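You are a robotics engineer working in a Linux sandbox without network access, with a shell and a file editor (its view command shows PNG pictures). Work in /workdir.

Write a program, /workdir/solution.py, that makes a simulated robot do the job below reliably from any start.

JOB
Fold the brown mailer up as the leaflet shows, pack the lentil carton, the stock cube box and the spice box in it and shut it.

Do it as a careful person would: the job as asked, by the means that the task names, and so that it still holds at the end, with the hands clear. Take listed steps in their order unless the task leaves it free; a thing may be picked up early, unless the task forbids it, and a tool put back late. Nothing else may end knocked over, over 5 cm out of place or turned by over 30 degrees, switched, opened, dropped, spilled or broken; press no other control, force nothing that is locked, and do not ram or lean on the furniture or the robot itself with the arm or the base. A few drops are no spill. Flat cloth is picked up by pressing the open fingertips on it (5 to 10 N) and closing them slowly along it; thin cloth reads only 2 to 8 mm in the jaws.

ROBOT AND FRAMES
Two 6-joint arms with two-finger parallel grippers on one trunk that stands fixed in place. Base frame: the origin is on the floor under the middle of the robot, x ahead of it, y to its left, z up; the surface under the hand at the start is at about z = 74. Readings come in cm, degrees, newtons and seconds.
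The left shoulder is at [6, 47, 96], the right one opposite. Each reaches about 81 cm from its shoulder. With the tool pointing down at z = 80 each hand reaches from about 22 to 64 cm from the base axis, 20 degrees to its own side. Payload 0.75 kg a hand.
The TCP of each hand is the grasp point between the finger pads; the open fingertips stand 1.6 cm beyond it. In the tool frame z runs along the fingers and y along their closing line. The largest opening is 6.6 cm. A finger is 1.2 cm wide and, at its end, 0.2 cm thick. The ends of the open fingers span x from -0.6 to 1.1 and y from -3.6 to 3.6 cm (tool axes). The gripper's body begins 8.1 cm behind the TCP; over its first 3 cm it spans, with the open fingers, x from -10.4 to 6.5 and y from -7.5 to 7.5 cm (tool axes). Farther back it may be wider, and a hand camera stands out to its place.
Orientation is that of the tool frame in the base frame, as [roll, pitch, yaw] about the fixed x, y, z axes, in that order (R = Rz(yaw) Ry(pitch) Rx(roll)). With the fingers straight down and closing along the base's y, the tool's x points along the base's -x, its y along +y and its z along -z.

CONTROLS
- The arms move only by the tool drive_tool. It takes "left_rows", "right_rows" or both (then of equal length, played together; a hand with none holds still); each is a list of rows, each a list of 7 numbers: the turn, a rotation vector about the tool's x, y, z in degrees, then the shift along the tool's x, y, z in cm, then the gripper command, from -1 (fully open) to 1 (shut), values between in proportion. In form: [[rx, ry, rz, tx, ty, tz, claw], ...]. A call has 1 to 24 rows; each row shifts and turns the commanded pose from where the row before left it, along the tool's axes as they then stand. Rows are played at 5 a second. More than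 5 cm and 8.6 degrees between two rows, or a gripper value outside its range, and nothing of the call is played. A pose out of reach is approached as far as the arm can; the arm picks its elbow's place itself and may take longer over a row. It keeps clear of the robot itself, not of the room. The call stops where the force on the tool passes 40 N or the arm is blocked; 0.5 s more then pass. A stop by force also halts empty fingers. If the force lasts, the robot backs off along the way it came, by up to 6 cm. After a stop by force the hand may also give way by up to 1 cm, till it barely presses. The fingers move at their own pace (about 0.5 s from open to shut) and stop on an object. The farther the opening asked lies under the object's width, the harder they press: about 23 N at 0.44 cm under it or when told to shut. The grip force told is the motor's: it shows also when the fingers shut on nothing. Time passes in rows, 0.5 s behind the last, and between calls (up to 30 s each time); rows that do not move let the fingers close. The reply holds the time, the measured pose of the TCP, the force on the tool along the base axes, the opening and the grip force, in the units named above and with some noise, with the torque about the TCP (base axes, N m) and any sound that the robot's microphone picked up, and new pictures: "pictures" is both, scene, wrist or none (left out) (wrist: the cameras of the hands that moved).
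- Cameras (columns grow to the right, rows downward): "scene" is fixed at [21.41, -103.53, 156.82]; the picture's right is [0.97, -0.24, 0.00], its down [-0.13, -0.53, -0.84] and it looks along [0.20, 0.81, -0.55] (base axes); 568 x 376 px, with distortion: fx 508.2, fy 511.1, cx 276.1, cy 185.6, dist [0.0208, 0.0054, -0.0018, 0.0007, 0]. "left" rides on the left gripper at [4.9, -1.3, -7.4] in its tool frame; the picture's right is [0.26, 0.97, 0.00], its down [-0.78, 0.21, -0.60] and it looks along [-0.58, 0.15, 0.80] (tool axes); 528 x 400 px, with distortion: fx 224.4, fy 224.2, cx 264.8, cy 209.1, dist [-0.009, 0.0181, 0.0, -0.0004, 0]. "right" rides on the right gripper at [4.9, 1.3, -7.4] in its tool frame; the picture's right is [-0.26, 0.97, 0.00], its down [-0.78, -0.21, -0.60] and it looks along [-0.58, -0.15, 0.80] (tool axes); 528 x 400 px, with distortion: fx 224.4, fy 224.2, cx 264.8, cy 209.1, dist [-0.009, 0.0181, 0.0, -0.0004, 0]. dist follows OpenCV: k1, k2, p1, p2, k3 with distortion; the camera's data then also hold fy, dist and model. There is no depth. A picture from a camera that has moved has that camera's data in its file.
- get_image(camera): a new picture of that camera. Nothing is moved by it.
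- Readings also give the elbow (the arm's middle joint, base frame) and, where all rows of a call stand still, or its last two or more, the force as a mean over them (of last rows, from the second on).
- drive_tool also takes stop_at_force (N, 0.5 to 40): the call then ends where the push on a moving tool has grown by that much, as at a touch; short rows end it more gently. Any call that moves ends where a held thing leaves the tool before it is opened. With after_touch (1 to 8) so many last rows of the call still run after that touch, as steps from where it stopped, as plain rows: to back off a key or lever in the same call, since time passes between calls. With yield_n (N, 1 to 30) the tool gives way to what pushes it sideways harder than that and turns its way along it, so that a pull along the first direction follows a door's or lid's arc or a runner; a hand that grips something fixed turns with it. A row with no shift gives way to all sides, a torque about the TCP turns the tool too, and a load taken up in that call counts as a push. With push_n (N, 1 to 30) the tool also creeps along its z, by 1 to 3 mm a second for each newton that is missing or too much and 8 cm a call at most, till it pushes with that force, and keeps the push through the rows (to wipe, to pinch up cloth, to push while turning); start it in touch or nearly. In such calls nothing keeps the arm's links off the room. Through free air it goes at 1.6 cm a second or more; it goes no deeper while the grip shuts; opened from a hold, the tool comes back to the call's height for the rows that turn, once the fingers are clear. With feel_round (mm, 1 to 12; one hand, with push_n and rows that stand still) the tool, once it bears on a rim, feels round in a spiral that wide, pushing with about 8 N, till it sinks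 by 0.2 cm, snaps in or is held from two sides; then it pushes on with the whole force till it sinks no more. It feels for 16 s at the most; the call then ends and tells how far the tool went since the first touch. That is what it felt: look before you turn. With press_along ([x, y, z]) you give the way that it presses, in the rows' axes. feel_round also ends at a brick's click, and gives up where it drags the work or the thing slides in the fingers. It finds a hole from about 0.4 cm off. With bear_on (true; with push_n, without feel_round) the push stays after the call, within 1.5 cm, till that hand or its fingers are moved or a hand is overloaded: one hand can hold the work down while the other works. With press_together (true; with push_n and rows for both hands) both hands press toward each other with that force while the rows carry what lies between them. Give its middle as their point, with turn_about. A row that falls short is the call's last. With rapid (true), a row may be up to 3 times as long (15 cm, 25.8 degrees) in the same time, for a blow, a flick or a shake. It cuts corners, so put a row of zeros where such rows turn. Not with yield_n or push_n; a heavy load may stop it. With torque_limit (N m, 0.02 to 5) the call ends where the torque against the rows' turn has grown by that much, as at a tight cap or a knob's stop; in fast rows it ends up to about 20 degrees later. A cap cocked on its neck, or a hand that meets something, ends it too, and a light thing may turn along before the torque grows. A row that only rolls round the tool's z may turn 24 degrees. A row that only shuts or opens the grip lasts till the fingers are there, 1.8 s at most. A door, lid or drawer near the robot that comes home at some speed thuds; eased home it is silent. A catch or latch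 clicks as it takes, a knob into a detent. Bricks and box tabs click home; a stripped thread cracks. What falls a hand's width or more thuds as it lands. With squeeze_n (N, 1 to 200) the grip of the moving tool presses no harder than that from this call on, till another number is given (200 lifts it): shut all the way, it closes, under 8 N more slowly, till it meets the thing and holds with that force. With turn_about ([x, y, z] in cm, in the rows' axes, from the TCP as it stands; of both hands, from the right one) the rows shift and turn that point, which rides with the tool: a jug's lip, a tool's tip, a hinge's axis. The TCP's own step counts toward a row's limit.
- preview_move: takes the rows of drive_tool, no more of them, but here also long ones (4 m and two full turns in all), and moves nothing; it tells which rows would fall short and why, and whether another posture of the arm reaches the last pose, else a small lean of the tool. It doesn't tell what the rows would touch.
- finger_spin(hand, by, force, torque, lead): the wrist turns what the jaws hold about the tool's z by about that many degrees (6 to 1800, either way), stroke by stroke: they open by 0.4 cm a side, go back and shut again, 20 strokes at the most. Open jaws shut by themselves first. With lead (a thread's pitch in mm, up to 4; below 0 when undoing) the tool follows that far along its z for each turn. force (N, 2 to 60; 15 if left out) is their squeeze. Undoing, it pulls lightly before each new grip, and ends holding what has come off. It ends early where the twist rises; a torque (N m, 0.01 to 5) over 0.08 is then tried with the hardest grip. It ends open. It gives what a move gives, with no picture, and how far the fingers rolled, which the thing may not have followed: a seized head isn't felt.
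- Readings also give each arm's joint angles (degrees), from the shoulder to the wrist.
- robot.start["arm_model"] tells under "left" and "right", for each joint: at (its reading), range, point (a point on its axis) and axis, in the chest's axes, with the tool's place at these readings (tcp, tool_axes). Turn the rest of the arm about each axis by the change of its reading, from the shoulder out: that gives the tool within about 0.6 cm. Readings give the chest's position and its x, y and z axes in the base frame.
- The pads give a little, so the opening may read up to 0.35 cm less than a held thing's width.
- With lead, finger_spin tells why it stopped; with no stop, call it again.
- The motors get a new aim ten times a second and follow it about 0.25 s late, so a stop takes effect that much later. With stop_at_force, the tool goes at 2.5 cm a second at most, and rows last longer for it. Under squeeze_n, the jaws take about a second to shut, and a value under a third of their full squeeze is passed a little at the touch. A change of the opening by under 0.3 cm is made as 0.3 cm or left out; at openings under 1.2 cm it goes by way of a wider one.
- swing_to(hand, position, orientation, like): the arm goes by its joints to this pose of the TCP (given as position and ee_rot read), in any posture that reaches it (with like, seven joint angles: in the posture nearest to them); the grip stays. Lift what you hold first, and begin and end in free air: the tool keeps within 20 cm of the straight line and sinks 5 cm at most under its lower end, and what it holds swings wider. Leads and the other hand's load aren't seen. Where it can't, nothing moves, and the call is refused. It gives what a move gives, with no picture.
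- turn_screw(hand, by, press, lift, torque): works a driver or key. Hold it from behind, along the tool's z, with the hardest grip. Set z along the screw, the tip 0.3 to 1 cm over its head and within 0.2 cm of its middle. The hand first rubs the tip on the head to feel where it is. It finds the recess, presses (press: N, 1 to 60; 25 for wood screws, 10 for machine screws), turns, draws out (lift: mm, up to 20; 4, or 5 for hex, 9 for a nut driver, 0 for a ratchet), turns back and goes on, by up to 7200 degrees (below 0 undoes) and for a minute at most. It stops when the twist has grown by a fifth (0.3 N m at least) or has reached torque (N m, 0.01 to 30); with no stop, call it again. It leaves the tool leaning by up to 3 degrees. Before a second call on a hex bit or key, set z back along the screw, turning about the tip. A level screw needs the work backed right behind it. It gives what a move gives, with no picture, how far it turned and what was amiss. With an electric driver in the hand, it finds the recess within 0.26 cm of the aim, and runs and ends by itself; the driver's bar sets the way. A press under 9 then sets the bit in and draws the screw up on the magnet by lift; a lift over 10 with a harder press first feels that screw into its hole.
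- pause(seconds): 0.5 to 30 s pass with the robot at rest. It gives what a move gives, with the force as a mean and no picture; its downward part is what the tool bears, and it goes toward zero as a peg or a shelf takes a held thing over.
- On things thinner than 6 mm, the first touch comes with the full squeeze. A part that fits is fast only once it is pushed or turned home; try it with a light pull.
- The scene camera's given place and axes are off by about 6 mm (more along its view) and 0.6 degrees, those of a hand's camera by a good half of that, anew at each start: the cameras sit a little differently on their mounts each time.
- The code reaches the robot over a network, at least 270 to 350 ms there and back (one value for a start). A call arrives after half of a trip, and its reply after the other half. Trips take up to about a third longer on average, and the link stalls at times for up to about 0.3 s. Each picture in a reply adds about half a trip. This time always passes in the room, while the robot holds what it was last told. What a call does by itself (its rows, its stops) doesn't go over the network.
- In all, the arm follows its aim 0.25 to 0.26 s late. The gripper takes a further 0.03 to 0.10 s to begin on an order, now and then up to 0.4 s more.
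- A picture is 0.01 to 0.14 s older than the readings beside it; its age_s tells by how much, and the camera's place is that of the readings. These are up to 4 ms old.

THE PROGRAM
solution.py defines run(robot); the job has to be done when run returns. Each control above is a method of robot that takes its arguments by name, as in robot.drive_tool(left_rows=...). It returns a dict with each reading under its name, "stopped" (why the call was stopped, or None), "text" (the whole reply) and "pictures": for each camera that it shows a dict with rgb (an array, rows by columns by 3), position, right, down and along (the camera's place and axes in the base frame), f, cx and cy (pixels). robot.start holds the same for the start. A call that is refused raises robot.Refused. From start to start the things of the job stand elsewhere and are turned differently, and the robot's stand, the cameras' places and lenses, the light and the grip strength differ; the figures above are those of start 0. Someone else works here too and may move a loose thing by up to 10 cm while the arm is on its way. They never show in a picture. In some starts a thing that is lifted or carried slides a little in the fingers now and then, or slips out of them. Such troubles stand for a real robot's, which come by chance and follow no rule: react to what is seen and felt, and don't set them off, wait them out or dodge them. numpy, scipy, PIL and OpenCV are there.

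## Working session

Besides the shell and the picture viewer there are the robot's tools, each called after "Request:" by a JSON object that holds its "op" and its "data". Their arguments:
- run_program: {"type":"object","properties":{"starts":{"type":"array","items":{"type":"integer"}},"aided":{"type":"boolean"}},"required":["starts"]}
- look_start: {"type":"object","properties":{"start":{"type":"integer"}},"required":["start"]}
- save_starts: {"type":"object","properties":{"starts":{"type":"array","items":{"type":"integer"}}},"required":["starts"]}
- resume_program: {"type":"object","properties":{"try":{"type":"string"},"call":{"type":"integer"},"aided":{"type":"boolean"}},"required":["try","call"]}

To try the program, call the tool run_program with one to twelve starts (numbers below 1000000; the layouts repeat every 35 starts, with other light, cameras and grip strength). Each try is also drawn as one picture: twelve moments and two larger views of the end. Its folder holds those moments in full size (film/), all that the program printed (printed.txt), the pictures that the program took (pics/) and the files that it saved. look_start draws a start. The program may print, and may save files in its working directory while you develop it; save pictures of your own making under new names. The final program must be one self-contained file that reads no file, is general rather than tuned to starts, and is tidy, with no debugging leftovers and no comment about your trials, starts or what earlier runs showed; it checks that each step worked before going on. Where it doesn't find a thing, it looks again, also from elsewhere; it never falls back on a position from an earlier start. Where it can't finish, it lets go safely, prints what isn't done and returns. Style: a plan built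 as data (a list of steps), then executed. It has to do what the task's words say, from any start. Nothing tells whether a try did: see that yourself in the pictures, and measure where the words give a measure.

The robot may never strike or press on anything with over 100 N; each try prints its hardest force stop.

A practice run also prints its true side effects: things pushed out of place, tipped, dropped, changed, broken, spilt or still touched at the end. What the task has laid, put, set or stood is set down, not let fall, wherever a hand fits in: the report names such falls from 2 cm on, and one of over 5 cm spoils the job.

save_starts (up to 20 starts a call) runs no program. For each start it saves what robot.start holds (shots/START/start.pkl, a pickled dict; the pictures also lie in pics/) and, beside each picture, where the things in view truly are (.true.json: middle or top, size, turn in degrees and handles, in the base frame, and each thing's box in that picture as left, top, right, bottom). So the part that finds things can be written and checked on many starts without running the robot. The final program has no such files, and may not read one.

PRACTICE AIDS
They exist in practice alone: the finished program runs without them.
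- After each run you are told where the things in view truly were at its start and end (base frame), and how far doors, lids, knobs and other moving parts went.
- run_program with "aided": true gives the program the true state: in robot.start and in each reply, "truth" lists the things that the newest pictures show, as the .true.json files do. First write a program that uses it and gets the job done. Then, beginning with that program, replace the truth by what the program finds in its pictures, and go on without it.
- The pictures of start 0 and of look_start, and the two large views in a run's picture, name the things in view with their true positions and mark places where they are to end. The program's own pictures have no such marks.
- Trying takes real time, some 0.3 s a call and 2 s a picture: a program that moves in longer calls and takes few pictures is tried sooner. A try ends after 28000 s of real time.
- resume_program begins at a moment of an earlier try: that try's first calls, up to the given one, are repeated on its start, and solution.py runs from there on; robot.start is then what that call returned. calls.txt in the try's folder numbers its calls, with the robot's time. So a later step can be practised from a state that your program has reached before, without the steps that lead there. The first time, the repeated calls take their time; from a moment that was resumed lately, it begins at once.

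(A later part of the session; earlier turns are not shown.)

```bash
cd /workdir && cat src/i_goods.py src/k_plan.py
```

```text
# ---------------------------------------------------------------- finding the goods

class Good(NamedTuple):
    """A small box: its size and colour, the hand that takes it, where it waits and its y in the mailer."""
    name: str
    length: float
    width: float
    hues: tuple
    saturation: float
    hand: str
    aside: tuple
    slot: float


THICK = 1.8
LENTILS = Good("lentil carton", 9.0, 5.0, (13.5, 24.5), 0.14, "left", (50.5, 36.5, 8), 3.4)
STOCK = Good("stock cube box", 6.5, 4.5, (75, 150), 0.1, "left", (56, 28, 8), -3.65)
SPICE = Good("spice box", 5.5, 4.5, (-15, 13), 0.2, "right", (58.5, -22.5, 0), -0.6)
GOODS = (LENTILS, STOCK, SPICE)


def good_evidence(picture, good):
    """1 where the picture has this good's colour, a little under 0 where it shows something else.

    Orange turns toward the hue of card in glare and in shade, where it is told from card by being vivid.
    """
    low, high = good.hues
    red, green = picture.rgb[..., 0], picture.rgb[..., 1]
    if good is LENTILS:
        high = np.where((red - green > 48) | (red > 135), high + 4 * picture.saturation + 6 * (red > 240), low)
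    match = (picture.hue > low) & (picture.hue < high) & (picture.saturation > good.saturation)
    return cv2.GaussianBlur((np.where(match, 1, -0.25) * picture.free).astype(np.float32), (0, 0), 1)


def fit_good(cell, picture, good, guess):
    """The good's place close to this one, and the share of its outline that has its colour."""
    evidence = good_evidence(picture, good)
    corners = [(x * good.length / 2, y * good.width / 2, z) for x in (-1, 1) for y in (-1, 1) for z in (0, THICK)]

    def outline(x):
        return cv2.convexHull(np.round(16 * picture.project(guess.shifted(*x).out(corners))).astype(np.int32))

    def score(x):
        mask = cv2.fillConvexPoly(np.zeros(evidence.shape, np.uint8), outline(x), 1, shift=4)
        return cv2.mean(evidence, mask)[0] * cv2.countNonZero(mask) / area

    area = max(1, cv2.contourArea(outline((0, 0, 0))) / 256)
    fits = [climb(score, (0, 0, yaw), (1, 1, 8), (1, 0.5, 0.25, 0.12, 0.06)) for yaw in (0, -45, 45, 90)]
    x, share = max(fits, key=lambda fit: fit[1] - (0.0007 * abs(fit[0][2]) if good in cell.goods else 0))
    place = guess.shifted(*x)
    return place.shifted(0, 0, -180 * np.round(place.yaw / 180)), share


def search_good(cell, picture, good):
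    """The best match for the good anywhere on the free part of the table."""
    grid, pixels, shown = top_view(picture, TABLE + THICK / 2, 0.5)
    evidence = picture.sample(good_evidence(picture, good), pixels) * shown
    match = cv2.blur(evidence, (9, 9)) - 0.7 * cv2.blur(evidence, (29, 29))
    x, y = grid[..., 0], grid[..., 1]
    match[(x < 20) | (x > 68) | (y > 45) | (y < np.where(x < 48, -27, -40))] = -1
    spot = grid[np.unravel_index(match.argmax(), match.shape)]
    return fit_good(cell, picture, good, on_table(*spot[:2], cell.goods.get(good, Frame()).yaw))


SEARCH_POSES = [((38, -26, 22), (0, 0, 0)), ((28, -33, 22), (0, -15, 0)), ((28, -16, 22), (30, -5, 0))]


def find_good(cell, good):
    """Looks for the good with the scene camera, and then with its hand's camera from several places."""
    hand, fits = cell.hands[good.hand], []
    for pose in (None, *SEARCH_POSES):
        if pose:
            hand.swing(hand.at(*pose, frame=on_table(0, 0, 0)))
        fits.append(search_good(cell, cell.picture(hand.name if pose else "scene"), good))
        if fits[-1][1] > (0.48 if pose else 0.58):
            break
    place, share = max(fits, key=lambda fit: fit[1])
    if share < 0.3:
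        raise Failed(f"the {good.name} is not to be seen")
    cell.goods[good] = place
    return place


# ---------------------------------------------------------------- moving the goods

GRIP = 14
PACKING = (0, 15, 180)
OVER_WALLS = 9.0


def hover(hand, axes, place, back, x=0.0, opening=None):
    """The goal for taking a good that lies there, drawn back along the fingers."""
    return hand.at(vec(x, 0, 0.65) - back * posture(*axes)[:, 2], axes, opening, frame=place)


def take_good(cell, good, axes, low=0.0):
    """Comes down on the good, watching that it stays where it is, and grips it across its width."""
    hand, place = cell.hands[good.hand], cell.goods[good]
    if good not in cell.inside:
        hand.swing(hover(hand, axes, place, 12))
    for back in (7, 2.5):
        hand.go(hover(hand, axes, place, back, opening=WIDEST), settle=0.2)
        seen, share = fit_good(cell, cell.picture(hand.name), good, place)
        if share < 0.3 or np.linalg.norm(seen.p - place.p) > (3 if back > 3 else 1.5):
            raise Failed(f"the {good.name} is no longer where it was")
        place = cell.goods[good] = seen
    opening = min(WIDEST, good.width + 1.3)
    hand.go(hover(hand, axes, place, 2, opening=opening), settle=0.15)
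    hand.go(hover(hand, axes, place.nudged([0, 0, low, 0, 0, 0]), 0)._replace(pace=0.7), settle=0.15)
    hand.go(hand.here(opening=0), squeeze_n=GRIP)
    if abs(hand.arm.width - good.width + 0.1) > 0.45:
        raise Failed(f"the {good.name} is not between the fingers")
    hand.holds = good


def put_good(cell, good, axes, place, low=0.0, opening=1.2):
    """Lowers the good till it rests there, lets go and lifts the fingers clear of it."""
    hand = cell.hands[good.hand]

    def over(height, **more):
        return hand.at((0, 0, 0.65 + low + height), axes, frame=place, **more)
    hand.go(over(2.3, pace=1.5), settle=0.12, carrying=True)
    hand.go(over(0.5, pace=0.6), over(-0.1, pace=0.3), carrying=True)
    hand.go(hand.here(opening=min(WIDEST, good.width + opening)), squeeze_n=200)
    cell.goods[good], hand.holds = place, None
    hand.go(over(2.5, pace=1), over(OVER_WALLS))


def set_aside(cell, good):
    """Moves the good out of the room that the folding takes."""
    hand, aside = cell.hands[good.hand], on_table(*good.aside)
    place = find_good(cell, good)
    if near(place, aside, 2.0, 15):
        return

    def margin(choice):
        skew, lean = choice
        poses = [hover(hand, (heading, lean, 0), spot, back) for heading, spot in ((skew, place), (0, aside))
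                 for back in (0, 7)]
        return min(20 - 0.1 * abs(lean - 14) - 0.7 * abs(skew), *(hand.arm.margin(pose.tip) for pose in poses))
    skew, lean = max(((skew, lean) for skew in (0, 15, -15) for lean in (0, 8, 15, 22, 30, 38, 44)), key=margin)
    if margin((skew, lean)) < 1:
        raise Failed(f"the {good.name} is out of reach")
    take_good(cell, good, (skew, lean, 0))
    hand.go(hand.here(2.8 * Z, pace=1), hand.at((0, 0, 3.4), (0, lean, 0), frame=aside), carrying=True)
    put_good(cell, good, (0, lean, 0), aside)


def is_aside(cell, good):
    make_ready(cell.hands[good.hand])
    return near(find_good(cell, good), on_table(*good.aside), 2.5, 20)


# ---------------------------------------------------------------- packing

GAP = (2.3, -3.5)
OUTSIDE = ((-5, -24, 15), PACKING)


def slot(cell, y):
    return cell.box @ Frame((0.4, y, CARD))


def corners_in_box(cell, good):
    corners = [(x * good.length / 2, y * good.width / 2, 0) for x in (-1, 1) for y in (-1, 1)]
    return cell.box.into(cell.goods[good].out(corners))


def gap_sides(cell):
    return corners_in_box(cell, LENTILS)[:, 1].min(), corners_in_box(cell, STOCK)[:, 1].max()


def way_in(hand):
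    """The way in over the mailer's side, clear of the lid."""
    return [hand.at((-1, y, OVER_WALLS + 0.6), PACKING) for y in (-24, -10)]


def enter(hand):
    if not hand.is_over_box:
        hand.swing(hand.at(*OUTSIDE))
        hand.go(*way_in(hand))


def leave(hand):
    if hand.is_over_box:
        hand.go(*reversed(way_in(hand)), hand.at(*OUTSIDE))


def look_inside(cell, goods):
    """Finds these goods in the mailer from above, and tells whether they are all there."""
    hand = cell.hands["right"]
    leave(hand.other)
    enter(hand)
    for spot in ((-1.5, 0, 11), (-3, -1.5, 12.5)):
        hand.go(hand.at(spot, PACKING, WIDEST))
        picture = cell.picture(hand.name)
        box, _, share = fine_fit([picture], rough_fit([picture], cell.box, cell.angles, {})[0], cell.angles, {}, {})
        if share > 0.3:
            cell.box = box
        fits = {good: max((fit_good(cell, picture, good, slot(cell, y)) for y in (-5, 0, 5)), key=lambda fit: fit[1])
                for good in goods}
        cell.inside = [good for good, (_, share) in fits.items() if share > 0.3]
        cell.goods.update({good: fits[good][0] for good in cell.inside})
        if len(cell.inside) == len(goods):
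            break
    leave(hand)
    return len(cell.inside) == len(goods)


def pack(cell, good):
    """Lays the good on the mailer's floor; the last one goes into the gap between the others."""
    hand, place, low, opening = cell.hands[good.hand], slot(cell, good.slot), 0.0, 0.9
    if good is SPICE:
        place, low, opening = slot(cell, np.mean(gap_sides(cell))), 0.4, 0.45
    if good in cell.inside:
        enter(hand)
        take_good(cell, good, PACKING, low)
        route = [hand.at((-0.6, 0, OVER_WALLS), PACKING, pace=1, frame=cell.goods[good])]
    else:
        lying = find_good(cell, good)
        if min(hand.arm.margin(hover(hand, PACKING, lying, back).tip) for back in (0, 12)) < 1:
            set_aside(cell, good)
        take_good(cell, good, PACKING, low)
        route = [hand.here(2.8 * Z, pace=1), *way_in(hand)]
    hand.go(*route, hand.at((-0.6, 0, OVER_WALLS), PACKING, frame=place), carrying=True)
    put_good(cell, good, PACKING, place, low + 0.3 * (good is SPICE), opening)


def is_packed(cell, good):
    """Whether the good lies on the floor near its place, clear of where the flap comes down."""
    if not look_inside(cell, GOODS[:GOODS.index(good) + 1]):
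        return False
    corners = corners_in_box(cell, good)
    return (abs(corners[:, :2] - (0.4, 0)) < (5.6, 9.2)).all() and abs(corners[:, 1].mean() - good.slot) < 2.2


def make_gap(cell):
    """Pushes the two goods in the mailer toward its sides with the shut fingers."""
    hand, middle = cell.hands["right"], np.mean(gap_sides(cell))
    enter(hand)
    hand.other.go(*press_rim(hand.other, 12, lean=55))
    hand.go(hand.at((0.7, middle, OVER_WALLS), PACKING, 0), hand.at((0.7, middle, 3), PACKING), settle=0.15)
    hand.go(hand.at((0.7, middle, 0.8), PACKING, pace=0.7))
    for good, side, edge in zip(GOODS, (1, -1), GAP):
        def beside(y, **more):
            return hand.at((corners_in_box(cell, good)[:, 0].mean() + 0.35, y, 0.8), (6.5 * side, *PACKING[1:]), **more)
        hand.go(beside(middle, pace=0.7), beside(edge - 0.77 * side, pace=0.25), settle=0.1)
    hand.go(hand.at((0.7, SPICE.slot, 0.8), PACKING, pace=0.7), hand.at((0.7, SPICE.slot, OVER_WALLS), PACKING))
    hand.other.go(*leave_rim(hand.other))


def has_gap(cell):
    return look_inside(cell, (LENTILS, STOCK)) and np.subtract(*gap_sides(cell)) > SPICE.width + 0.6


def in_way_of_wings(cell):
    """The goods that lie where a wing comes down, each with the y of its outer edge."""
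    edges = {good: abs(corners_in_box(cell, good)[:, 1]).max() for good in (LENTILS, STOCK)}
    return {good: edge for good, edge in edges.items() if edge > 7.55}


def close_up(cell):
    """Pushes those goods in from the side wall, with the hand astride it."""
    for good, edge in in_way_of_wings(cell).items():
        hand = cell.hands["left" if good is LENTILS else "right"]
        x, gap = corners_in_box(cell, good)[:, 0].mean() + 0.35, edge / 2 + 4.6

        def astride(y, z, pace=2.5):
            return hand.at((x, -y, z), (6.5, *PACKING[1:]), 5, pace, finger=Y)
        hand.other.go(*press_rim(hand.other, 12))
        hand.swing(hand.at(*OUTSIDE))
        hand.go(astride(7.9, OVER_WALLS), astride(7.9, 4.5), astride(gap, 2.9), settle=0.12)
        hand.go(astride(gap, 0.9, 0.4), astride(7.7, 0.9, 0.15), settle=0.1)
        hand.go(astride(8.1, 2.9, 0.5), astride(8.1, OVER_WALLS))
        hand.other.go(*leave_rim(hand.other))
        leave(hand)


def has_room_for_wings(cell):
    return look_inside(cell, GOODS) and not in_way_of_wings(cell)


# ---------------------------------------------------------------- the plan

class Step(NamedTuple):
    """What to do, how to tell that it worked, and how far (cm, degrees) the mailer may lie from its place for it."""
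    words: str
    action: Callable
    arguments: tuple
    check: Callable
    tries: int = 3
    slack: tuple = (4, 15)


def folded(**ranges):
    """A check that these creases stand at angles within (least, usual, most)."""
    ranges = {name.replace("_", " "): angles for name, angles in ranges.items()}

    def check(cell, extra=()):
        look(cell, {name: usual for name, (_, usual, _) in ranges.items()}, extra)
        return all(least <= cell.angles[name] <= most for name, (least, _, most) in ranges.items())
    return check


def creased(name, **ranges):
    """A check for a crease that shows badly in pictures, so that the fingers must also have felt it give."""
    return lambda cell: folded(**ranges)(cell) and name in cell.felt


def turned_in(name):
    """A check of this side's ears, with one more picture from where the front one is not seen on edge."""
    def check(cell):
        cell.hands[name].swing(cell.hands[name].at((2, -22, 14), (100, 15, 0)))
        return folded(**{f"{name} {wall} ear": TURNED_IN for wall in ("front", "back")})(cell, [cell.picture(name)])
    return check


def placed(place, distance=1.3, angle=3):
    def check(cell):
        look(cell)
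        return near(cell.box, on_table(*place), distance, angle)
    return check


def is_locked(cell):
    """Whether both sides stand; from then on the box's body is known to be square and its lid upright."""
    if not folded(left_outer=SQUARE, right_outer=SQUARE)(cell):
        return False
    cell.angles = {name: 90 for name in PANELS if name.endswith(("front", "back", "ear", "outer", "top", "inner"))}
    cell.angles["lid"] = 0
    cell.locked = set(cell.angles)
    return True


def goods_steps(words, action, check, goods):
    return [Step(words.format(good.name), action, (good,), lambda cell, good=good: check(cell, good), 4) for good in goods]


FIRST_PLACE, SECOND_PLACE, THIRD_PLACE, PACKING_PLACE = (33.8, 1.5, 14), (42.2, 3.8, 1), (41.5, 10.5, 0), (38.5, 1, 0)
CLOSE = (1.7, 6)
LIFTED, STANDING, TURNED_IN, SQUARE = (10, 16, 40), (70, 83, 100), (55, 93, 120), (80, 90, 98)
RIM_TOP, RIM_INSIDE, WING_IN = (50, 88, 120), (60, 92, 130), (42, 95, 130)

PLAN = [
    Step("find the blank", survey, (), is_surveyed),
    *goods_steps("set the {} aside", set_aside, is_aside, GOODS),
    Step("slide the blank between the hands", drag_blank, (FIRST_PLACE,), placed(FIRST_PLACE), 7),
    Step("lift the right side's edge", lift_edge, ("right", 0, -21.97, 42), folded(right_inner=LIFTED), 5, CLOSE),
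    Step("lift the right front ear", lift_edge, ("right", -8.6, -15.03, 40), folded(right_front_ear=LIFTED), 5, CLOSE),
    Step("lift the left side's edge", lift_edge, ("left", 0, -21.97, 42), folded(left_inner=LIFTED), 5, CLOSE),
    Step("lift the left back ear", lift_edge, ("left", 8.6, -15.03, 37), folded(left_back_ear=LIFTED), 5, CLOSE),
    Step("raise the back wall", raise_wall, ("left", "back", 28, ((-3, 0), (70, 35, 0), 5)),
         folded(back=STANDING, lid=(-15, 0, 15), left_back_ear=(-40, 0, 40), right_back_ear=(-40, -10, 40)), 3, CLOSE),
    Step("slide the blank outward", drag_blank, (SECOND_PLACE,), placed(SECOND_PLACE), 7),
    Step("raise the front wall", raise_wall, ("right", "front", 5, ((-1.2, -1), (82, 20, 0), 3.6)),
         folded(front=STANDING, left_front_ear=(-40, -5, 40), right_front_ear=(-40, 0, 40))),
    Step("fold the right ears in", fold_ears, ("right",), turned_in("right")),
    Step("fold the left ears in", fold_ears, ("left",), turned_in("left")),
    Step("push the walls upright", square_walls, (), folded(front=(76, 88, 98), back=SQUARE)),
    Step("roll the left side in", roll_side, ("left",),
         creased("left tabs", left_outer=SQUARE, left_top=RIM_TOP, left_inner=RIM_INSIDE), 4),
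    Step("slide the box to the left", slide_box, (THIRD_PLACE,), placed(THIRD_PLACE, 1.5, 4), 4),
    Step("roll the right side in", roll_side, ("right",),
         creased("right tabs", right_outer=SQUARE, right_top=RIM_TOP, right_inner=RIM_INSIDE), 4),
    Step("press the sides home", seat_sides, (), is_locked),
    Step("slide the box between the hands", slide_box, (PACKING_PLACE,), placed(PACKING_PLACE), 4),
    *goods_steps("pack the {}", pack, is_packed, (LENTILS, STOCK)),
    Step("make room between them", make_gap, (), has_gap),
    *goods_steps("pack the {}", pack, is_packed, (SPICE,)),
    Step("make room for the wings", close_up, (), has_room_for_wings, 6),
    Step("crease the tuck flap", bend_flap, (), creased("flap", flap=(45, FLAP_REST, 75))),
    Step("fold the left wing in", fold_wing, ("left",), creased("left wing", left_wing=WING_IN)),
    Step("fold the right wing in", fold_wing, ("right",), creased("right wing", right_wing=WING_IN)),
    Step("set the box straight", slide_box, (PACKING_PLACE,), placed(PACKING_PLACE, 1.5, 4), 4),
    Step("shut the lid", shut_lid, (), creased("shut", lid=(85, 90, 180), flap=(75, 90, 180)), 4, (1.7, 4.5)),
]


def lower_load(hand):
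    """Brings a good that is still in the fingers down till it rests on something."""
    good, hand.holds = hand.holds, None
    if good and hand.arm.width > good.width - 1:
        hand.go(hand.here((0.65 - hand.fingertip(Y)[2]) * Z, pace=0.5), stop_at_force=10)


def back_off(cell):
    """Lets go of everything and draws both hands back into free air, the one that holds the mailer down last."""
    for hand in sorted(cell.hands.values(), key=lambda hand: hand.name not in cell.moved):
        if hand.is_clear:
            continue
        for move in (lambda: lower_load(hand),
                     lambda: hand.go(hand.here(opening=WIDEST), squeeze_n=200),
                     lambda: hand.go(hand.here(0.5 * Z, pace=0.5), hand.here(0.5 * Z, back=7)),
                     lambda: hand.go(hand.here((0, -4, max(0, 13 - hand.fingertip(Y)[2]))))):
            with suppress(Failed, cell.robot.Refused):
                move()


def carry_out(cell, step, placing=None):
    """Does a step till its check passes; returns what was amiss if it never does.

    If the mailer has left its place meanwhile, the last step that placed it is done again first.
    """
    trouble = None
    for _ in range(step.tries):
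        if placing and not near(cell.box, on_table(*placing.arguments[0]), *step.slack):
            carry_out(cell, placing)
        trouble = "it does not look right"
        try:
            step.action(cell, *step.arguments)
        except (Failed, cell.robot.Refused) as error:
            trouble = str(error)
            back_off(cell)
        try:
            if step.check(cell):
                return None
        except (Failed, cell.robot.Refused) as error:
            trouble = str(error)
            back_off(cell)
    return trouble


def run(robot):
    cell, placing = Cell(robot), None
    for number, step in enumerate(PLAN):
        places = step.action in (drag_blank, slide_box)
        trouble = carry_out(cell, step, None if places else placing)
        if trouble:
            print(f"Could not {step.words}: {trouble}.")
            print("Not done: " + "; ".join(left.words for left in PLAN[number:]) + ".")
            return
        placing = step if places else placing
    print("The mailer is folded, packed and shut.")
```

```bash
cd /workdir && cat src/j_fold.py
```

```text
# ---------------------------------------------------------------- folding
#
# Folded card springs back by about two fifths, so each crease is bent well past the angle it is to keep.

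def on_panel(name, point, **angles):
    """Where a point of the right half of the flat blank is, with the creases bent so."""
    return panel_frames({key.replace("_", " "): angle for key, angle in angles.items()})[name].out(point)


def let_set(cell, seconds):
    """Keeps a crease bent for a while, so that it takes its set."""
    cell.take(cell.robot.pause(seconds=seconds))


def press_floor(hand, spot, axes, opening, force):
    """Holds the mailer down with the fingertips on its floor."""
    hand.go(hand.at((spot[0], -12, 10), axes, opening), hand.at((*spot, 8), axes), hand.at((*spot, 1.1), axes),
            settle=0.15)
    hand.go(hand.at((*spot, 0.45), axes, pace=0.3), hand.at((*spot, 0.45), axes, push=-force * Z))


def lift_off(hand, *then):
    hand.go(hand.here(), hand.here(1.5 * Z), *then)


def leave_floor(hand):
    lift_off(hand, hand.here(8 * Z), hand.here((0, -14, 12)))


def over_rim(hand, height, lean=37, spread=0, **more):
    """A goal for the fingers with their lowest corners over the middle of the hand's own side wall."""
    spot = (-3 + spread / 5, -9.6 + 0.5 * cosd(lean), RIM + 0.5 * sind(lean) + height)
    return hand.at(spot, (90, lean, 0), spread, **more)


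def press_rim(hand, force, **pose):
    """The way onto the rim of the side wall, ending with that push."""
    return [over_rim(hand, 2.7, **pose), over_rim(hand, 1, **pose), over_rim(hand, -0.1, pace=0.3, **pose),
            over_rim(hand, -0.1, push=-force * Z, **pose)]


def leave_rim(hand):
    return [hand.here(), hand.here(1.5 * Z, pace=0.5), hand.here((-2, -10, 7))]


def drag_blank(cell, place):
    """Slides the blank there under the fingertips of both hands, which keep clear of its cuts and of a raised lid."""
    start, target = cell.box, on_table(*place)

    def touch(hand, z, **more):
        if cell.angles.get("back", 0) > 20:
            return hand.at((-2.5, -11.5, z), (90, 7, 0), 5, **more)
        near_robot = start.out(hand.mirror @ (2.5, -12.3, 0))[0] < 28.5
        return hand.at((8.8, -8, z) if near_robot else (2.5, -12.3, z), (90, 20, 0), 3, **more)

    def path(*heights, frame=start, **more):
        return lambda hand: [touch(hand, z, frame=frame, **more) for z in heights]

    def drag(hand):
        first, last = (path(0.45, frame=frame, pace=0.6, push=-6 * Z)(hand)[0] for frame in (start, target))
        way = last.tip.p - first.tip.p
        return [first, last._replace(push=last.push + 2 * way / max(0.8, np.linalg.norm(way)))]
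    both(cell, path(7, 4, 1), settle=0.15)
    both(cell, path(0.45, pace=0.3))
    both(cell, drag)
    cell.box = target
    both(cell, path(0.45, 4, 11, frame=target))


def lift_edge(cell, name, x, y, rock):
    """Presses the card with one fingertip, hooks its edge with the other and rocks back, to bend the edge up."""
    hand, span = cell.hands[name], 6.2

    def outer(inward, z, lean, **more):
        return hand.at((x, y + inward, z), (90, lean, 90), span, finger=-Y, **more)

    def inner(inward, z, lean, opening=span, **more):
        return hand.at((x, y + inward + span, z), (90, lean, 90), span, finger=Y, **more)._replace(opening=opening)

    hand.swing(outer(-0.9, 12, 2))
    hand.go(outer(-0.9, 6, 2), outer(-0.9, 1, 1), inner(-0.9, 0.9, 0), settle=0.15)
    hand.go(inner(-0.9, 0.3, 0, pace=0.3), inner(-0.9, 0.3, 0, push=-9 * Z))
    card = hand.fingertip(Y)[2]
    hand.go(inner(-0.9, card + 0.2, 0, pace=0.3), outer(-0.9, card - 0.1, 5, pace=0.3),
            outer(-0.9, card - 0.3, 5, push=-9 * Z))
    table = hand.fingertip(-Y)[2]
    tilt = np.clip(np.degrees((card - table) / span) + 0.4, 0.5, 5)
    z, press = card + 0.08, 2 * Y - 24 * Z
    hand.go(outer(-0.9, table + 0.05, tilt + 1.5, push=-Z))
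    for ease in (0.05, 0.13, 0.21, 0.29, 0.37):
        hand.go(outer(0.2, table + ease, tilt + 1.5, pace=0.25, push=-Z))
        if hand.fingertip(-Y)[1] > y - 0.1:
            break
    hand.go(inner(0.2, z, tilt, pace=0.2, push=-Z), inner(0.2, z, tilt, push=-24 * Z), inner(0.2, z, tilt, push=press))
    hand.go(inner(0.2, z, tilt, 0, push=press), squeeze_n=7.5)
    if hand.arm.width > span - 0.7:
        hand.go(inner(0.2, z, -4, 0, pace=2, push=press), inner(0.2, z + 0.1, -rock, 0, pace=2, push=press - 3 * Z))
    opening = min(WIDEST, hand.arm.width + 0.6)
    hand.go(hand.here(opening=opening), hand.here(0.5 * Z, opening, 0.5), squeeze_n=200)
    hand.go(hand.here((0, -0.6, 1.5), WIDEST, 0.5), inner(-0.5, 7, 0, WIDEST), inner(-0.5, 12, 0, WIDEST))


def raise_wall(cell, name, wall, skew, hold):
    """Takes a wall by its lifted ear and swings it over, while the other hand holds the floor down."""
    hand, s, top = cell.hands[name], 1 if wall == "back" else -1, 158
    ear = f"right {wall} ear"

    def grip(angle):
        slant = np.interp(angle, (10, 60), (skew, 28))
        bend = np.interp(angle, (0, 10, 85, 100, 160), (50, 50, 0, -3, -42))
        held = Frame((s * 8.9, -10.4, CARD / 2), tool_axes((-s * sind(slant), cosd(slant), 0), (-s, 0, 0)))
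        return panel_frames({wall: angle, ear: bend})[ear] @ held

    def swung(angle, peak=0, opening=0, pace=1.2):
        bending = max(0, angle - max(0, 0.55 * (max(angle, peak) - 12))) / 7.2
        inward = np.interp(angle, (0, 20, 70, 90, 120, 160), (0, 4, 6, 10, 12, 4))
        push = bending * vec(-s * sind(angle), 0, cosd(angle)) - inward * vec(s * cosd(angle), 0, sind(angle))
        return hand.at(grip(angle).p, grip(angle).R, opening, pace, push)

    def under(y, z, opening=4, pace=2.5):
        return hand.at((s * 8.9, y, z), grip(0).R, opening, pace, finger=-Z)

    press_floor(hand.other, *hold, 22)
    hand.go(hand.at((0, -26, 16), (60, 0, 0)))
    hand.swing(hand.at((s * 6, -21, 14), grip(0).R), wrist=-1)
    hand.go(under(-16.6, 6), under(-16.6, 1.5), under(-16, 0.8, pace=0.4), settle=0.15)
    hand.go(under(-11, 0.8, pace=0.7), under(-10.8, 0.9, 3, 0.1), under(-10.6, 0.9, 2, 0.1), under(-10.4, 0.9, 1, 0.1),
            swung(0, opening=1, pace=0.3), settle=0.2)
    hand.go(swung(0), squeeze_n=200)
    if hand.arm.width < 0.08:
        raise Failed(f"the {wall} ear is not between the fingers")
    hand.go(*map(swung, np.linspace(9, 98, 10)), carrying=True)
    lift_off(hand.other, hand.other.at((-2 - s, -7, 7), (80, 25, 0)), hand.other.at((-4, -24, 11), (90, 15, 0)))
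    hand.go(*map(swung, np.linspace(104, top, 10)), carrying=True)
    let_set(cell, 15)
    hand.go(*[swung(angle, top, pace=1.5) for angle in np.linspace(top, 85, 8)[1:]], swung(85)._replace(push=0 * Z))
    hand.go(hand.here(opening=3))
    hand.go(hand.here(back=9), hand.here((0, -4, 4), back=9))


def fold_ears(cell, name):
    """Sweeps this side's ears in with the shut fingers."""
    hand, first, top = cell.hands[name], -20, 166
    press_floor(hand.other, (-1.5, -4), (90, 20, 0), 3.6, 14)
    for wall, s, headings in (("back", 1, (100, 88, 72, 64)), ("front", -1, (85, 90, 102, 114))):
        ear = f"right {wall} ear"

        def behind(angle, gap=0.3, out=4.0, pace=2.5):
            spot = panel_frames({wall: cell.angles[wall], ear: angle})[ear].out((s * 8.5, -9.5 - out, -gap))
            axes = (np.interp(angle, (0, 90, 140, 170), headings), np.interp(angle, (0, 90), (42, 54)), 0)
            return hand.at(spot, axes, 0, pace)
        if cell.angles.get(f"{name} {wall} ear", 0) < 55:
            start = behind(first, 1.6, 7)
            hand.go(hand.at((0, -21, 12), (90, 45, 0), 0), start._replace(tip=Frame(6 * Z) @ start.tip), start,
                    behind(first, 1.3), *[behind(angle, pace=1) for angle in np.linspace(first, top, 9)])
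            let_set(cell, 3)
            hand.go(*[behind(angle, pace=1.5) for angle in np.linspace(top, 60, 5)],
                    behind(55, 1.5), hand.at((s * 3, -17, 9), (90, 45, 0)))
    hand.go(hand.at((0, -21, 12), (90, 45, 0)))
    leave_floor(hand.other)


def square_walls(cell):
    """Pushes the front and back walls upright, where the ears' friction on the floor keeps them."""
    hand = cell.hands["left"]
    press_floor(hand.other, (-1.8, -4.5), (90, 18, -90), 0, 16)
    axes = (75, 45, 0)
    hand.go(hand.at((-9, -16, 12), axes, 0), hand.at((-10, -8, 8), axes), hand.at((-9, -7.5, 4.5), axes),
            hand.at((-5.9, -7.5, 4.5), axes, pace=0.5), hand.at((-8, -7.5, 4.5), axes, pace=0.3),
            hand.at((-9, -16, 10), axes))
    axes = (100, 50, 0)
    hand.go(hand.at((12, -19, 11), axes), hand.at((12, -11.5, 11), axes), hand.at((5.6, -11.5, 11), axes, pace=0.5),
            hand.at((9.5, -11.5, 11), axes, pace=0.3), hand.at((10, -19, 11), axes), hand.at((-1, -22, 13), (90, 45, 0)))
    leave_floor(hand.other)


def roll_side(cell, name):
    """Lifts the side, rolls it over the ears and presses its tabs into the floor."""
    hand, holder, x = cell.hands[name], cell.hands[name].other, -3.3
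    rim_stands = cell.angles.get(holder.name + " outer", 0) > 80
    all_tabs = 4 if rim_stands else 2

    def scoop(y, z, pace=2.5):
        return hand.at((0, y, z), (90, 55, 90), 5, pace, finger=-Z)

    def raised(outer, inner):
        return scoop(*on_panel("right inner", (0, -19.92, -0.1), right_outer=outer, right_top=inner,
                               right_inner=inner)[1:], pace=1)

    def lead(y, z, opening, pace=2.5, lean=55, push=(0, 0, 0)):
        axes = rot_y(-np.interp(lean, (28, 48), (13, 0))) @ posture(90, lean, 90)
        return hand.at((x, y, z), axes, opening, pace, push, finger=Y)

    def astride(y, z, lean=0):
        return lead(y, z, (y + 10) / cosd(lean), 1, lean)

    def press_home():
        """Squeezes the two walls together, lower down if the tabs stick on the floor, and presses them into it."""
        hand.go(lead(-8.5, 2, 1.9, 0.3, 0))
        hand.go(hand.here(opening=0), squeeze_n=12)
        if hand.arm.width > 1.2:
            hand.go(astride(-7.7, 2), astride(-7.7, 1)._replace(pace=0.3), squeeze_n=200)
            hand.go(lead(-8.5, 1, 1.5, 0.3, 0), lead(-9.5, 1, 0, 0.2, 0))
            let_set(cell, 2)
        else:
            hand.go(hand.here(-0.7 * Z, 0, 0.15, -15 * Z))
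            hand.go(hand.here())
            hand.go(hand.here(opening=1.5), squeeze_n=200)

    if rim_stands:
        holder.go(*press_rim(holder, 22))
    else:
        press_floor(holder, (-1.8, -4.5), (90, 18, -90), 0, 16)
    hand.swing(hand.at((-1, -22, 14), (90, 45, 90)))
    if cell.angles.get(name + " outer", 0) < 38:
        hand.go(scoop(-23.5, 7), scoop(-23.5, 1.8), scoop(-23, 0.75, 0.4), settle=0.15)
        hand.go(scoop(-20, 0.75, 0.6), raised(10, 12), raised(22, 12), raised(40, 12), raised(64, 16), raised(40, 11),
                scoop(-22, 5.5), scoop(-23, 7))
        hand.go(lead(-23, 6.5, 0), lead(-19, 6, 0), lead(-14.5, 7, 0, 1), lead(-11.5, 7.6, 0, 0.8),
                lead(-10.6, 7.8, 1.5, 0.8))
        hand.go(lead(-9.4, 7.9, 2.5, 0.5), lead(-8.4, 7.7, 3, 0.5))
    else:
        hand.go(lead(-17, 7.9, 5.5), lead(-13, 7.9, 5.5, 1), lead(-9.5, 8.6, 5, 0.6), lead(-7.2, 8.2, 5, 0.4))
    hand.go(lead(-7.3, 6.8, 3.9, 0.4, 46), lead(-7.3, 5.4, 3.9, 0.3, 46, -8 * Z))
    let_set(cell, 5)
    if rim_stands and holder.fingertip(Y)[2] < RIM - 0.6:
        raise Failed("the box has slid from under the holding hand")
    if hand.fingertip(Y)[2] > 5.9:
        raise Failed(f"the {name} side does not fold in")
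    hand.go(*[astride(*spot) for spot in ((-7.3, 5.1, 46), (-7, 4.8, 40), (-6.5, 4.4, 30), (-6, 3.9, 20),
                                          (-5.7, 3.3, 10), (-5.6, 2.7))])
    let_set(cell, 3)
    hand.go(*[astride(*spot) for spot in ((-5.8, 2.1), (-6.1, 1.5), (-6.5, 1.1), (-6.9, 1), (-7.3, 1), (-7.7, 1.2),
                                          (-8.1, 1.4), (-8.5, 1.7))])
    for _ in range(6):
        with suppress(Stopped):
            holder.go(holder.here(push=(-8 if rim_stands else -16) * Z))
            press_home()
        if cell.clicks >= all_tabs:
            break
    hand.go(hand.here(opening=2.5 if cell.clicks >= all_tabs - 1 else WIDEST), squeeze_n=200)
    hand.go(hand.here(7.5 * Z, pace=1.5))
    hand.go(hand.at((-3.5, -16, 11), (90, 35, 90)), hand.at((-3.5, -18, 13), (90, 35, 0)))
    if cell.clicks < all_tabs:
        hand.go(*press_rim(hand, 15))
        hand.go(*leave_rim(hand))
    if cell.clicks >= all_tabs:
        cell.felt.add(name + " tabs")
    if rim_stands:
        holder.go(*leave_rim(holder))
    else:
        leave_floor(holder)


def seat_sides(cell):
    both(cell, lambda hand: press_rim(hand, 15))
    both(cell, leave_rim)


def slide_box(cell, place):
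    """Slides the open box there with the fingertips on its rims, or on the side that still lies flat."""
    def contact(hand, height, pace=2.5, push=0):
        if cell.angles.get(hand.name + " outer", 0) > 80:
            return over_rim(hand, height - 0.2, pace=pace, push=-push * Z)
        return hand.at((-3, -13, 0.4 + height), (90, 30, 0), 0, pace, -push * Z)
    if near(cell.box, on_table(*place), 1, 2.5):
        return
    both(cell, lambda hand: [contact(hand, 4), contact(hand, 1.2)], settle=0.2)
    both(cell, lambda hand: [contact(hand, 0, 0.3), contact(hand, 0, push=4)])
    cell.box = on_table(*place)
    both(cell, lambda hand: [contact(hand, 0, 0.8, 4)])
    both(cell, leave_rim)


FLAP_REST = 60


def bend_flap(cell):
    """Takes the tuck flap by its faces and creases it toward the inside."""
    hand, first, top = cell.hands["right"], cell.angles.get("flap", 0), 116
    held = Frame((26.18, -4.6, CARD / 2), tool_axes((-cosd(63), sind(63), 0), (sind(63), cosd(63), 0)))

    def on_flap(lid, flap, opening=0, back=0, **more):
        pose = panel_frames({"back": 90, "lid": lid, "flap": flap})["flap"] @ held @ Frame(-back * Z)
        return hand.at(pose.p, pose.R, opening, **more)

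    hand.other.go(*press_rim(hand.other, 12))
    hand.swing(on_flap(0, first, back=8))
    hand.go(on_flap(0, first, 5, back=8), on_flap(0, first, 5))
    hand.go(on_flap(0, first))
    if hand.arm.width < 0.08:
        raise Failed("the flap is not between the fingers")
    hand.go(*[on_flap(min(angle / 3, 3), angle, pace=1.5, push=1.2 * X) for angle in np.linspace(first, top, 9)[1:]])
    let_set(cell, 2)
    if hand.arm.width < 0.08:
        raise Failed("the flap has slid out of the fingers")
    cell.locked.add("flap")
    cell.felt.add("flap")
    hand.go(*[on_flap(2, angle, pace=1.5) for angle in np.linspace(top, 62, 5)[1:]])
    hand.go(on_flap(2, 62, 3))
    hand.go(on_flap(2, 62, 3, back=6), hand.here((-3, -8, 0), back=6))
    hand.other.go(*leave_rim(hand.other))


def fold_wing(cell, name):
    """Sweeps a wing of the lid in, while the other hand holds the box down by the goods in it."""
    hand, holder, top = cell.hands[name], cell.hands[name].other, 165

    def behind(angle, gap=0.3, out=3.4, load=1.0, pace=2.5):
        force = load * np.interp(angle, (60, 120), (17, 12)) / out
        wing = panel_frames({"back": 90, "lid": 1.83 * force * cosd(angle), "right wing": angle})["right wing"]
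        axes = (np.interp(angle, (0, 90, 140, 170), (105, 88, 72, 62)), 54, 0)
        return hand.at(wing.out((16.1, -8.72 - out, -gap)), axes, 0, pace, force * wing.R[:, 2])

    def on_goods(z, **more):
        return holder.at((-0.3, -0.7, z), (0, 19, 180), **more)

    way = [holder.at((-7, -14, 13), (30, 25, 180), 0), holder.at((-4, -2, 9), PACKING), on_goods(4)]
    holder.swing(way[0])
    holder.go(*way, on_goods(2.8), settle=0.15)
    holder.go(on_goods(2.25, pace=0.3), on_goods(2.25, push=-22 * Z))
    first = min(30, cell.angles.get(name + " wing", 0))
    hand.swing(hand.at((2, -22, 15), (100, 54, 0)))
    hand.go(hand.at((4, -21, 13), (100, 54, 0), 0), behind(0, 2.2, 7.4, 0), behind(0, 2, load=0),
            behind(first, load=0, pace=1), *[behind(angle, pace=0.6) for angle in np.linspace(first + 10, top, 10)])
    let_set(cell, 3)
    if hand.shortfall < 1.4:
        cell.felt.add(name + " wing")
    hand.go(*[behind(angle, load=max(0, (angle - 95) / (top - 95)), pace=1.5) for angle in np.linspace(top, 80, 5)],
            behind(70, 1.5, load=0), hand.at((0, -18, 12), (90, 45, 0)), hand.at((-3, -22, 14), (90, 30, 0)))
    lift_off(holder, *reversed(way), holder.at((-8, -19, 15), (30, 25, 180)))


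LID_Y, LID_LEAN = -1.0, 58


def tuck_flap(hand, lid, rest):
    """Pinches the flap toward the lid and brings the lid down till the flap's edge is inside the front wall.

    The stiff crease of an upright lid backs the pinch.  A lid that has been down before is limp and would only fall,
    so its flap is pushed in low down, before the front wall, and drawn up over the rim from there.
    """
    def pinch(lid, flap, on_flap=3.0, on_lid=3.6, gap=0.0, off=0.0, push=(0, 0), pace=2.5):
        frames = panel_frames({"back": 90, "lid": lid, "flap": flap})
        a = frames["flap"].out((23.18 + on_flap, LID_Y, -CARD / 2 - off))
        b = frames["lid"].out((23.18 - on_lid, LID_Y, -CARD / 2 - gap))
        axes = rot_y(-np.degrees(np.arctan2(b[2] - a[2], b[0] - a[0]))) @ posture(90, LID_LEAN, 180)
        return hand.at((a + b) / 2 + 0.5 * axes[:, 0], axes, min(WIDEST, np.linalg.norm(b - a)), pace,
                       frames["lid"].R @ (-push[0], 0, push[1]))

    def bend(flap, on_lid, gap):
        force = 0.072 * max(0, flap - FLAP_REST)
        lean = np.interp(flap, (FLAP_REST, 114), (-3, 2.5)) + force * (11.48 * cosd(flap) + 4.3) / 1.8
        return pinch(lid + lean, flap, 4.3, on_lid, gap, push=(force * sind(flap), force * cosd(flap)), pace=0.7)

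    def approach(start):
        hand.go(start._replace(tip=Frame(3 * Z) @ start.tip), start)

    holder, limp = hand.other, "lid" in hand.cell.felt
    tight = 120 if limp else 128
    holder.go(*press_rim(holder, 18, lean=LID_LEAN, spread=5))
    if limp:
        approach(pinch(lid, rest, 3.3, 2, 1.2, 1))
        hand.go(*[pinch(angle, rest, 3.3, 2, pace=0.9) for angle in (*np.arange(lid, 66, 9), 71)])
        hand.go(*[pinch(angle, flap, 3.3, gap=0.3, push=(min(3, 0.09 * (flap - rest)), 0), pace=0.5)
                  for angle, flap in ((72, 70), (71, 80), (68, 90), (63, 99), (57, 110), (50, tight))])
    else:
        approach(pinch(lid - 3, FLAP_REST, 4.3, 0, 1.2, 1))
        hand.go(bend(FLAP_REST, 0.3, 1.2), bend(75, 1, 1.3), bend(88, 1.8, 1.3), bend(100, 2.4, 1), bend(114, 3, 0.4))
        hand.cell.felt.add("lid")
        hand.go(*[pinch(angle, np.interp(angle, (5, 25), (116, tight)), push=(3.5, 1.35), pace=0.9)
                  for angle in (*np.arange(lid + 5, 48, 9), 52)])
    for flap in (tight, tight + 8, tight + 16):
        hand.go(*[pinch(angle, flap, push=(push, 1.8), pace=0.5)
                  for angle, push in ((54, 3.5), (58, 3.5), (63, 3), (68, 2), (72, 1.5))])
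        if hand.held_up < 0.7:
            holder.go(*leave_rim(holder))
            return
        hand.go(pinch(52, flap, push=(3.5, 1.8), pace=0.5))
    raise Failed("the flap's edge does not go inside the front wall")


def shut_lid(cell):
    """Tucks the flap in, unless it is in already, and presses the lid home with one fingertip."""
    def on_lid(angle, opening=6, tilt=6, gap=0.15, pace=0.5, force=0):
        axes = rot_y(-tilt) @ posture(90, LID_LEAN, 180)
        spot = on_panel("lid", (20.18, LID_Y, -gap), back=90, lid=angle) + 0.5 * axes[:, 0]
        return hand.at(spot, axes, opening, pace, -force * Z, finger=X)

    cell.locked -= {"lid", "flap"}
    cell.felt.discard("shut")
    tucked = cell.angles["lid"] > (56 if cell.angles["flap"] > 85 else 66)
    hand, lid = cell.hands["right"], min(90, cell.angles["lid"])
    hand.swing(hand.at((3, -12, 24), (90, LID_LEAN, 180)))
    if not tucked:
        tuck_flap(hand, lid, np.clip(cell.angles["flap"], 45, 70))
        hand.go(on_lid(72, 4.2, 28, force=1), on_lid(72, 5.2, 18, force=1), on_lid(73, 6, 10, force=1))
    else:
        hand.go(on_lid(lid, gap=4, pace=2.5), on_lid(lid, gap=1))
    hand.go(*[on_lid(angle, force=2) for angle in (80, 87) if angle > lid])
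    for force in (5, 9, 14):
        hand.go(on_lid(90, force=force))
        let_set(cell, 3)
        if hand.held_up < 0:
            cell.felt.add("shut")
            break
    hand.go(on_lid(90, gap=1, pace=0.4), on_lid(90, gap=6, pace=2.5), hand.at((-3, -16, 17), (90, LID_LEAN, 180)))
```

```bash
cd /workdir && cat src/dev.py
```

```text
# ================= dev harness
import pickle, traceback, base64, zlib, io
np.set_printoptions(linewidth=200, suppress=True, precision=1)
LOG = []; LINES = []; STATE = None; FIRST = 0; LAST = 99; HOOK = None; PRECHECK = ()
LONG = {'front wall':'front','back wall':'back','lid':'lid','tuck flap':'flap'}; SHORT = {'front':'F','back':'B','lid':'lid','flap':'flap'}
for _h in HANDS:
    for _a,_b,_c in (('front ear','fe','front ear'),('back ear','be','back ear'),('outer wall','o','outer'),('wall top','t','top'),('inner wall','i','inner'),('lid wing','w','wing')):
        SHORT[_h+' '+_c]=_h[0].upper()+_b; LONG[_h+' '+_a]=_h+' '+_c
def note(*a): LINES.append(' '.join(map(str,a)))
class Counted:
    def __init__(s,robot,n): s.r,s.n,s.start,s.Refused,s.T,s.tag=robot,n,robot.start,robot.Refused,{},''
    def __getattr__(s,k):
        f=getattr(s.r,k)
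        def g(**a):
            try: r=f(**a)
            except s.Refused as e: s.n+=1; note('    refused',k,str(e)[:150]); raise
            s.n+=1; i=r['text'].find('heard:')
            if i>=0: note('    #',s.n,r['text'][i:i+60].split('\n')[0])
            if r.get('stopped'): note('    #',s.n,'STOP',r['stopped'][:62],[f.name+':'+str(f.lineno) for f in traceback.extract_stack()[-7:-1] if f.name not in('go','move','play','both','counted')][-1:])
            s.T.update(truth_of(r))
            return r
        return g
def truth_of(reply): return {t['name']:t for t in reply.get('truth',[])}
def true_box(T):
    m=T.get('brown mailer')
    if not m: return None
    ys=[m['yaw']+90]
    for k,off in (('front wall',-90),('back wall',90),('left outer wall',0),('right outer wall',180)):
        t=T.get('brown mailer '+k)
        if t and 'axis' in t: ys.append((np.degrees(np.arctan2(t['axis'][1],t['axis'][0]))+off-ys[0]+180)%360-180+ys[0])
    return on_table(*m['centre'][:2],np.mean(ys))
def true_angles(T): return {v:T['brown mailer '+k]['now'] for k,v in LONG.items() if 'brown mailer '+k in T}
_picture=Cell.picture
def picture(cell,camera,reply=None):
    r=reply or cell.take(cell.robot.get_image(camera=camera)); pic=_picture(cell,camera,r); d=dict(r['pictures'][camera])
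    d['rgb']=cv2.imencode('.png',np.asarray(d['rgb'],np.uint8))[1]
    LOG.append(dict(n=cell.robot.n,tag=cell.robot.tag,by=traceback.extract_stack()[-2].name,cam=camera,data=d,frame=(pic.frame.p,pic.frame.R),box=cell.box and (cell.box.p,cell.box.R),truth=truth_of(r),angles=dict(cell.angles),
        gauge=(cell.gauge.p,cell.gauge.R) if hasattr(cell,'gauge') else None,tips={h:(a.tip.p,a.tip.R,a.width) for h,a in cell.arms.items()}))
    return pic
Cell.picture=picture
_look,_fine,_fit_good,_calibrate=look,fine_fit,fit_good,calibrate
SHARES=[]
def fine_fit(*a):
    r=_fine(*a); SHARES.append(round(float(r[2]),2)); return r
def calibrate(cell):
    cell.sizes=_calibrate(cell)
def look(cell,expected=None,extra=()):
    cell.robot.T={}; SHARES.clear(); n=len(LOG)-len(extra)
    try: return _look(cell,expected,extra)
    finally:
        for l in LOG[n:]: l['expected']=expected or {}; l['result']=(cell.box.p,cell.box.R,dict(cell.angles))
        T=cell.robot.T; b=true_box(T); A=true_angles(T); s=f'  look {cell.box.p[:2]} {cell.box.yaw:.1f} q{SHARES}'
        if b is not None:
            if not hasattr(cell,'gauge') or cell.robot.tag.startswith('0'): cell.gauge=cell.box@b.inverse(); s+=f' gauge {cell.gauge.out(b.p)[:2]-b.p[:2]} {cell.gauge.yaw:.1f} {cell.sizes.round().astype(int)}'
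            e=(cell.gauge@b).inverse()@cell.box; s+=f' err {e.p[:2]} {e.yaw:.1f}'+(f" TILT {T['brown mailer']['tilt']}" if T['brown mailer']['tilt'] else '')
        for n in SHORT:
            est=cell.angles.get(n,0)
            if n in (expected or {}) or abs(A.get(n,est)-est)>5: s+=f" {SHORT[n]}={est:.0f}"+(f"/{A[n]:.0f}" if n in A else '')
        note(s)
def fit_good(cell,picture,good,guess):
    p,share=_fit_good(cell,picture,good,guess); t=LOG[-1]['truth'].get(good.name); s=f'  {good.name[:5]} {(picture.hand or "scene")[0]} {p.p[:2]} {p.yaw:.0f} s{share:.2f}'
    if p.p[2]>TABLE+0.1: q=cell.box.inverse()@p; s+=f' in {q.p[:2]} {q.yaw:.0f}'
    if t and hasattr(cell,'gauge'): e=(cell.gauge@on_table(*t['centre'][:2],t['yaw']+90)).inverse()@p; s+=f" err {e.p[:2]} {(e.yaw+90)%180-90:.0f}"+(f" TILT {t['tilt']} z{t['centre'][2]}" if t['tilt'] else '')
    note(s); return p,share
def show(cell,tag,cams=('scene',)):
    cell.robot.T={}; old,cell.robot.tag=cell.robot.tag,tag
    for c in cams: cell.picture(c)
    T=cell.robot.T; b=true_box(T); cell.robot.tag=old
    note(f'   [{tag}]',*((f'{(cell.box.inverse()@cell.gauge@b).p[:2]} {(cell.box.inverse()@cell.gauge@b).yaw:.1f} t{T["brown mailer"]["tilt"]}',) if b is not None else ()),*[f'{SHORT[n]}={a:.0f}' for n,a in true_angles(T).items() if abs(a-cell.angles.get(n,0))>3],
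      '|',*[f"{h[0]} {cell.box.into(a.tip.p)} e{cell.box.R.T@(a.tip.p-cell.planned_tip(h).p)} w{a.width} F{a.force.round(0)}" for h,a in cell.arms.items() if a.tip.p[2]<86 or h in cams])
def checkpoint(cell,name):
    d={k:v for k,v in cell.__dict__.items() if k not in('robot','reply','hands','goods','inside')}; d['goods']={g.name:p for g,p in cell.goods.items()}
    class P(pickle.Pickler):
        def persistent_id(s,o):
            if isinstance(o,(Frame,Arm)): return (type(o).__name__,o.__dict__)
    with open(f'state_{name}.pkl','wb') as f: P(f).dump((cell.robot.n,name,d))
def restore(robot,blob):
    global FIRST
    class U(pickle.Unpickler):
        def persistent_load(s,p):
            o=object.__new__(globals()[p[0]]); o.__dict__.update(p[1]); return o
    n,FIRST,d=U(io.BytesIO(zlib.decompress(base64.b64decode(blob)))).load()
    cell=object.__new__(Cell); cell.locked=set(); cell.felt=set(); cell.inside=[]; cell.__dict__.update(d); cell.robot=Counted(robot,n); cell.reply=robot.start; cell.take(robot.start)
    cell.hands={h:Hand(cell,h) for h in HANDS}; cell.goods={g:d['goods'][g.name] for g in GOODS if g.name in d['goods']}
    return cell
_look_inside=look_inside
def look_inside(cell,goods):
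    cell.robot.T={}; SHARES.clear()
    n=len(LINES)
    try: return _look_inside(cell,goods)
    finally:
        b=true_box(cell.robot.T); LOG[-1]['result']=(cell.box.p,cell.box.R,dict(cell.angles)); s=''
        fits=[l for l in LINES[n:] if re.match(r'  \w{5} r ',l)]; LINES[n:]=[l for l in LINES[n:] if l not in fits]+[max(fits[i:i+3],key=lambda l:float(re.search(r' s(\S+)',l[8:])[1])) for i in range(0,len(fits),3)]
        if b is not None: e=(cell.gauge@b).inverse()@cell.box; s=f'err {e.p[:2]} {e.yaw:.1f}'
        note(f'  inside q{SHARES} {s}',*[f'{g.name[:2]} {corners_in_box(cell,g)[:,1].min():.1f}..{corners_in_box(cell,g)[:,1].max():.1f}' for g in goods])
_back_off=back_off
def back_off(cell):
    import sys; note('  FAILED:',str(sys.exc_info()[1])[:100]); show(cell,'fail',('scene',*HANDS)); _back_off(cell)
_move=Cell.move; TRACE=set()
MOVES=[]
def move(cell,**k):
    hs=[h for h in HANDS if h in k]
    if 'split' in TRACE and len(hs)==1 and len(k[hs[0]])>1 and any(f.name in TRACE for f in traceback.extract_stack()):
        for g in k[hs[0]]: move(cell,**{**k,hs[0]:[g]})
        return
    try: _move(cell,**k)
    finally:
        if cell.box is not None: MOVES.append(f"#{cell.robot.n} "+' '.join(f'{f.name}:{f.lineno}' for f in [f for f in traceback.extract_stack() if f.name not in('go','move','both')][-1:])+' '+' '.join(f"{h[0]} {cell.box.into(a.tip.p)} e{cell.box.R.T@(a.tip.p-cell.planned_tip(h).p)} r{np.linalg.norm(rotvec(a.tip.R.T@cell.planned_tip(h).R)):.0f} w{a.width} F{(cell.box.R.T@a.force).round(0)}" for h,a in cell.arms.items() if h in k or a.push.any()))
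    f=[f for f in traceback.extract_stack() if f.name in TRACE]
    if f: show(cell,f'{f[-1].name[:4]}{f[-1].lineno}',('scene',*[h for h in HANDS if h in k and 'cams' in TRACE]))
Cell.move=move
def run(robot):
    cell=restore(robot,STATE) if STATE else Cell(Counted(robot,0)); result='done'
    try:
        if HOOK: HOOK(cell)
        for number,step in enumerate(PLAN):
            if not FIRST<=number<=LAST: continue
            checkpoint(cell,number); cell.robot.tag=f'{number}'; note(f'{number} {step.words} #{cell.robot.n}')
            if number in PRECHECK:
                keep=cell.box,dict(cell.angles); n=len(LINES); ok=step.check(cell); cell.box,cell.angles=keep; LINES[n:]=['  PRE %s '%ok+l for l in LINES[n:]]
            def counted(cell,*a,f=step.action): note('  try'); return f(cell,*a)
            places=step.action in (drag_blank,slide_box); placing=[p for p in PLAN[:number] if p.action in (drag_blank,slide_box)]
            trouble=carry_out(cell,step._replace(action=counted),placing[-1] if placing and not places else None)
            if trouble: result=f'FAILED at {number} {step.words}: {trouble}'; break
        else: checkpoint(cell,LAST+1); note(f'end #{cell.robot.n}')
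    except Exception: result='CRASH '+traceback.format_exc()[-900:]
    print(result); note(result)
    pickle.dump(LOG,open('log.pkl','wb')); open('moves.txt','w').write('\n'.join(MOVES)+'\n'); open('dev.txt','w').write('\n'.join(LINES)+'\n')
```

```bash
cd /workdir && for r in 076_start119 075_start103 075_start107 075_start111 073_start29; do echo "== $r"; grep -n -B6 -A12 'FAILED: row.*held' runs/$r/dev.txt | cut -c1-200 | head -40; done
```

```text
== 076_start119
== 075_start103
== 075_start107
== 075_start111
== 073_start29
```

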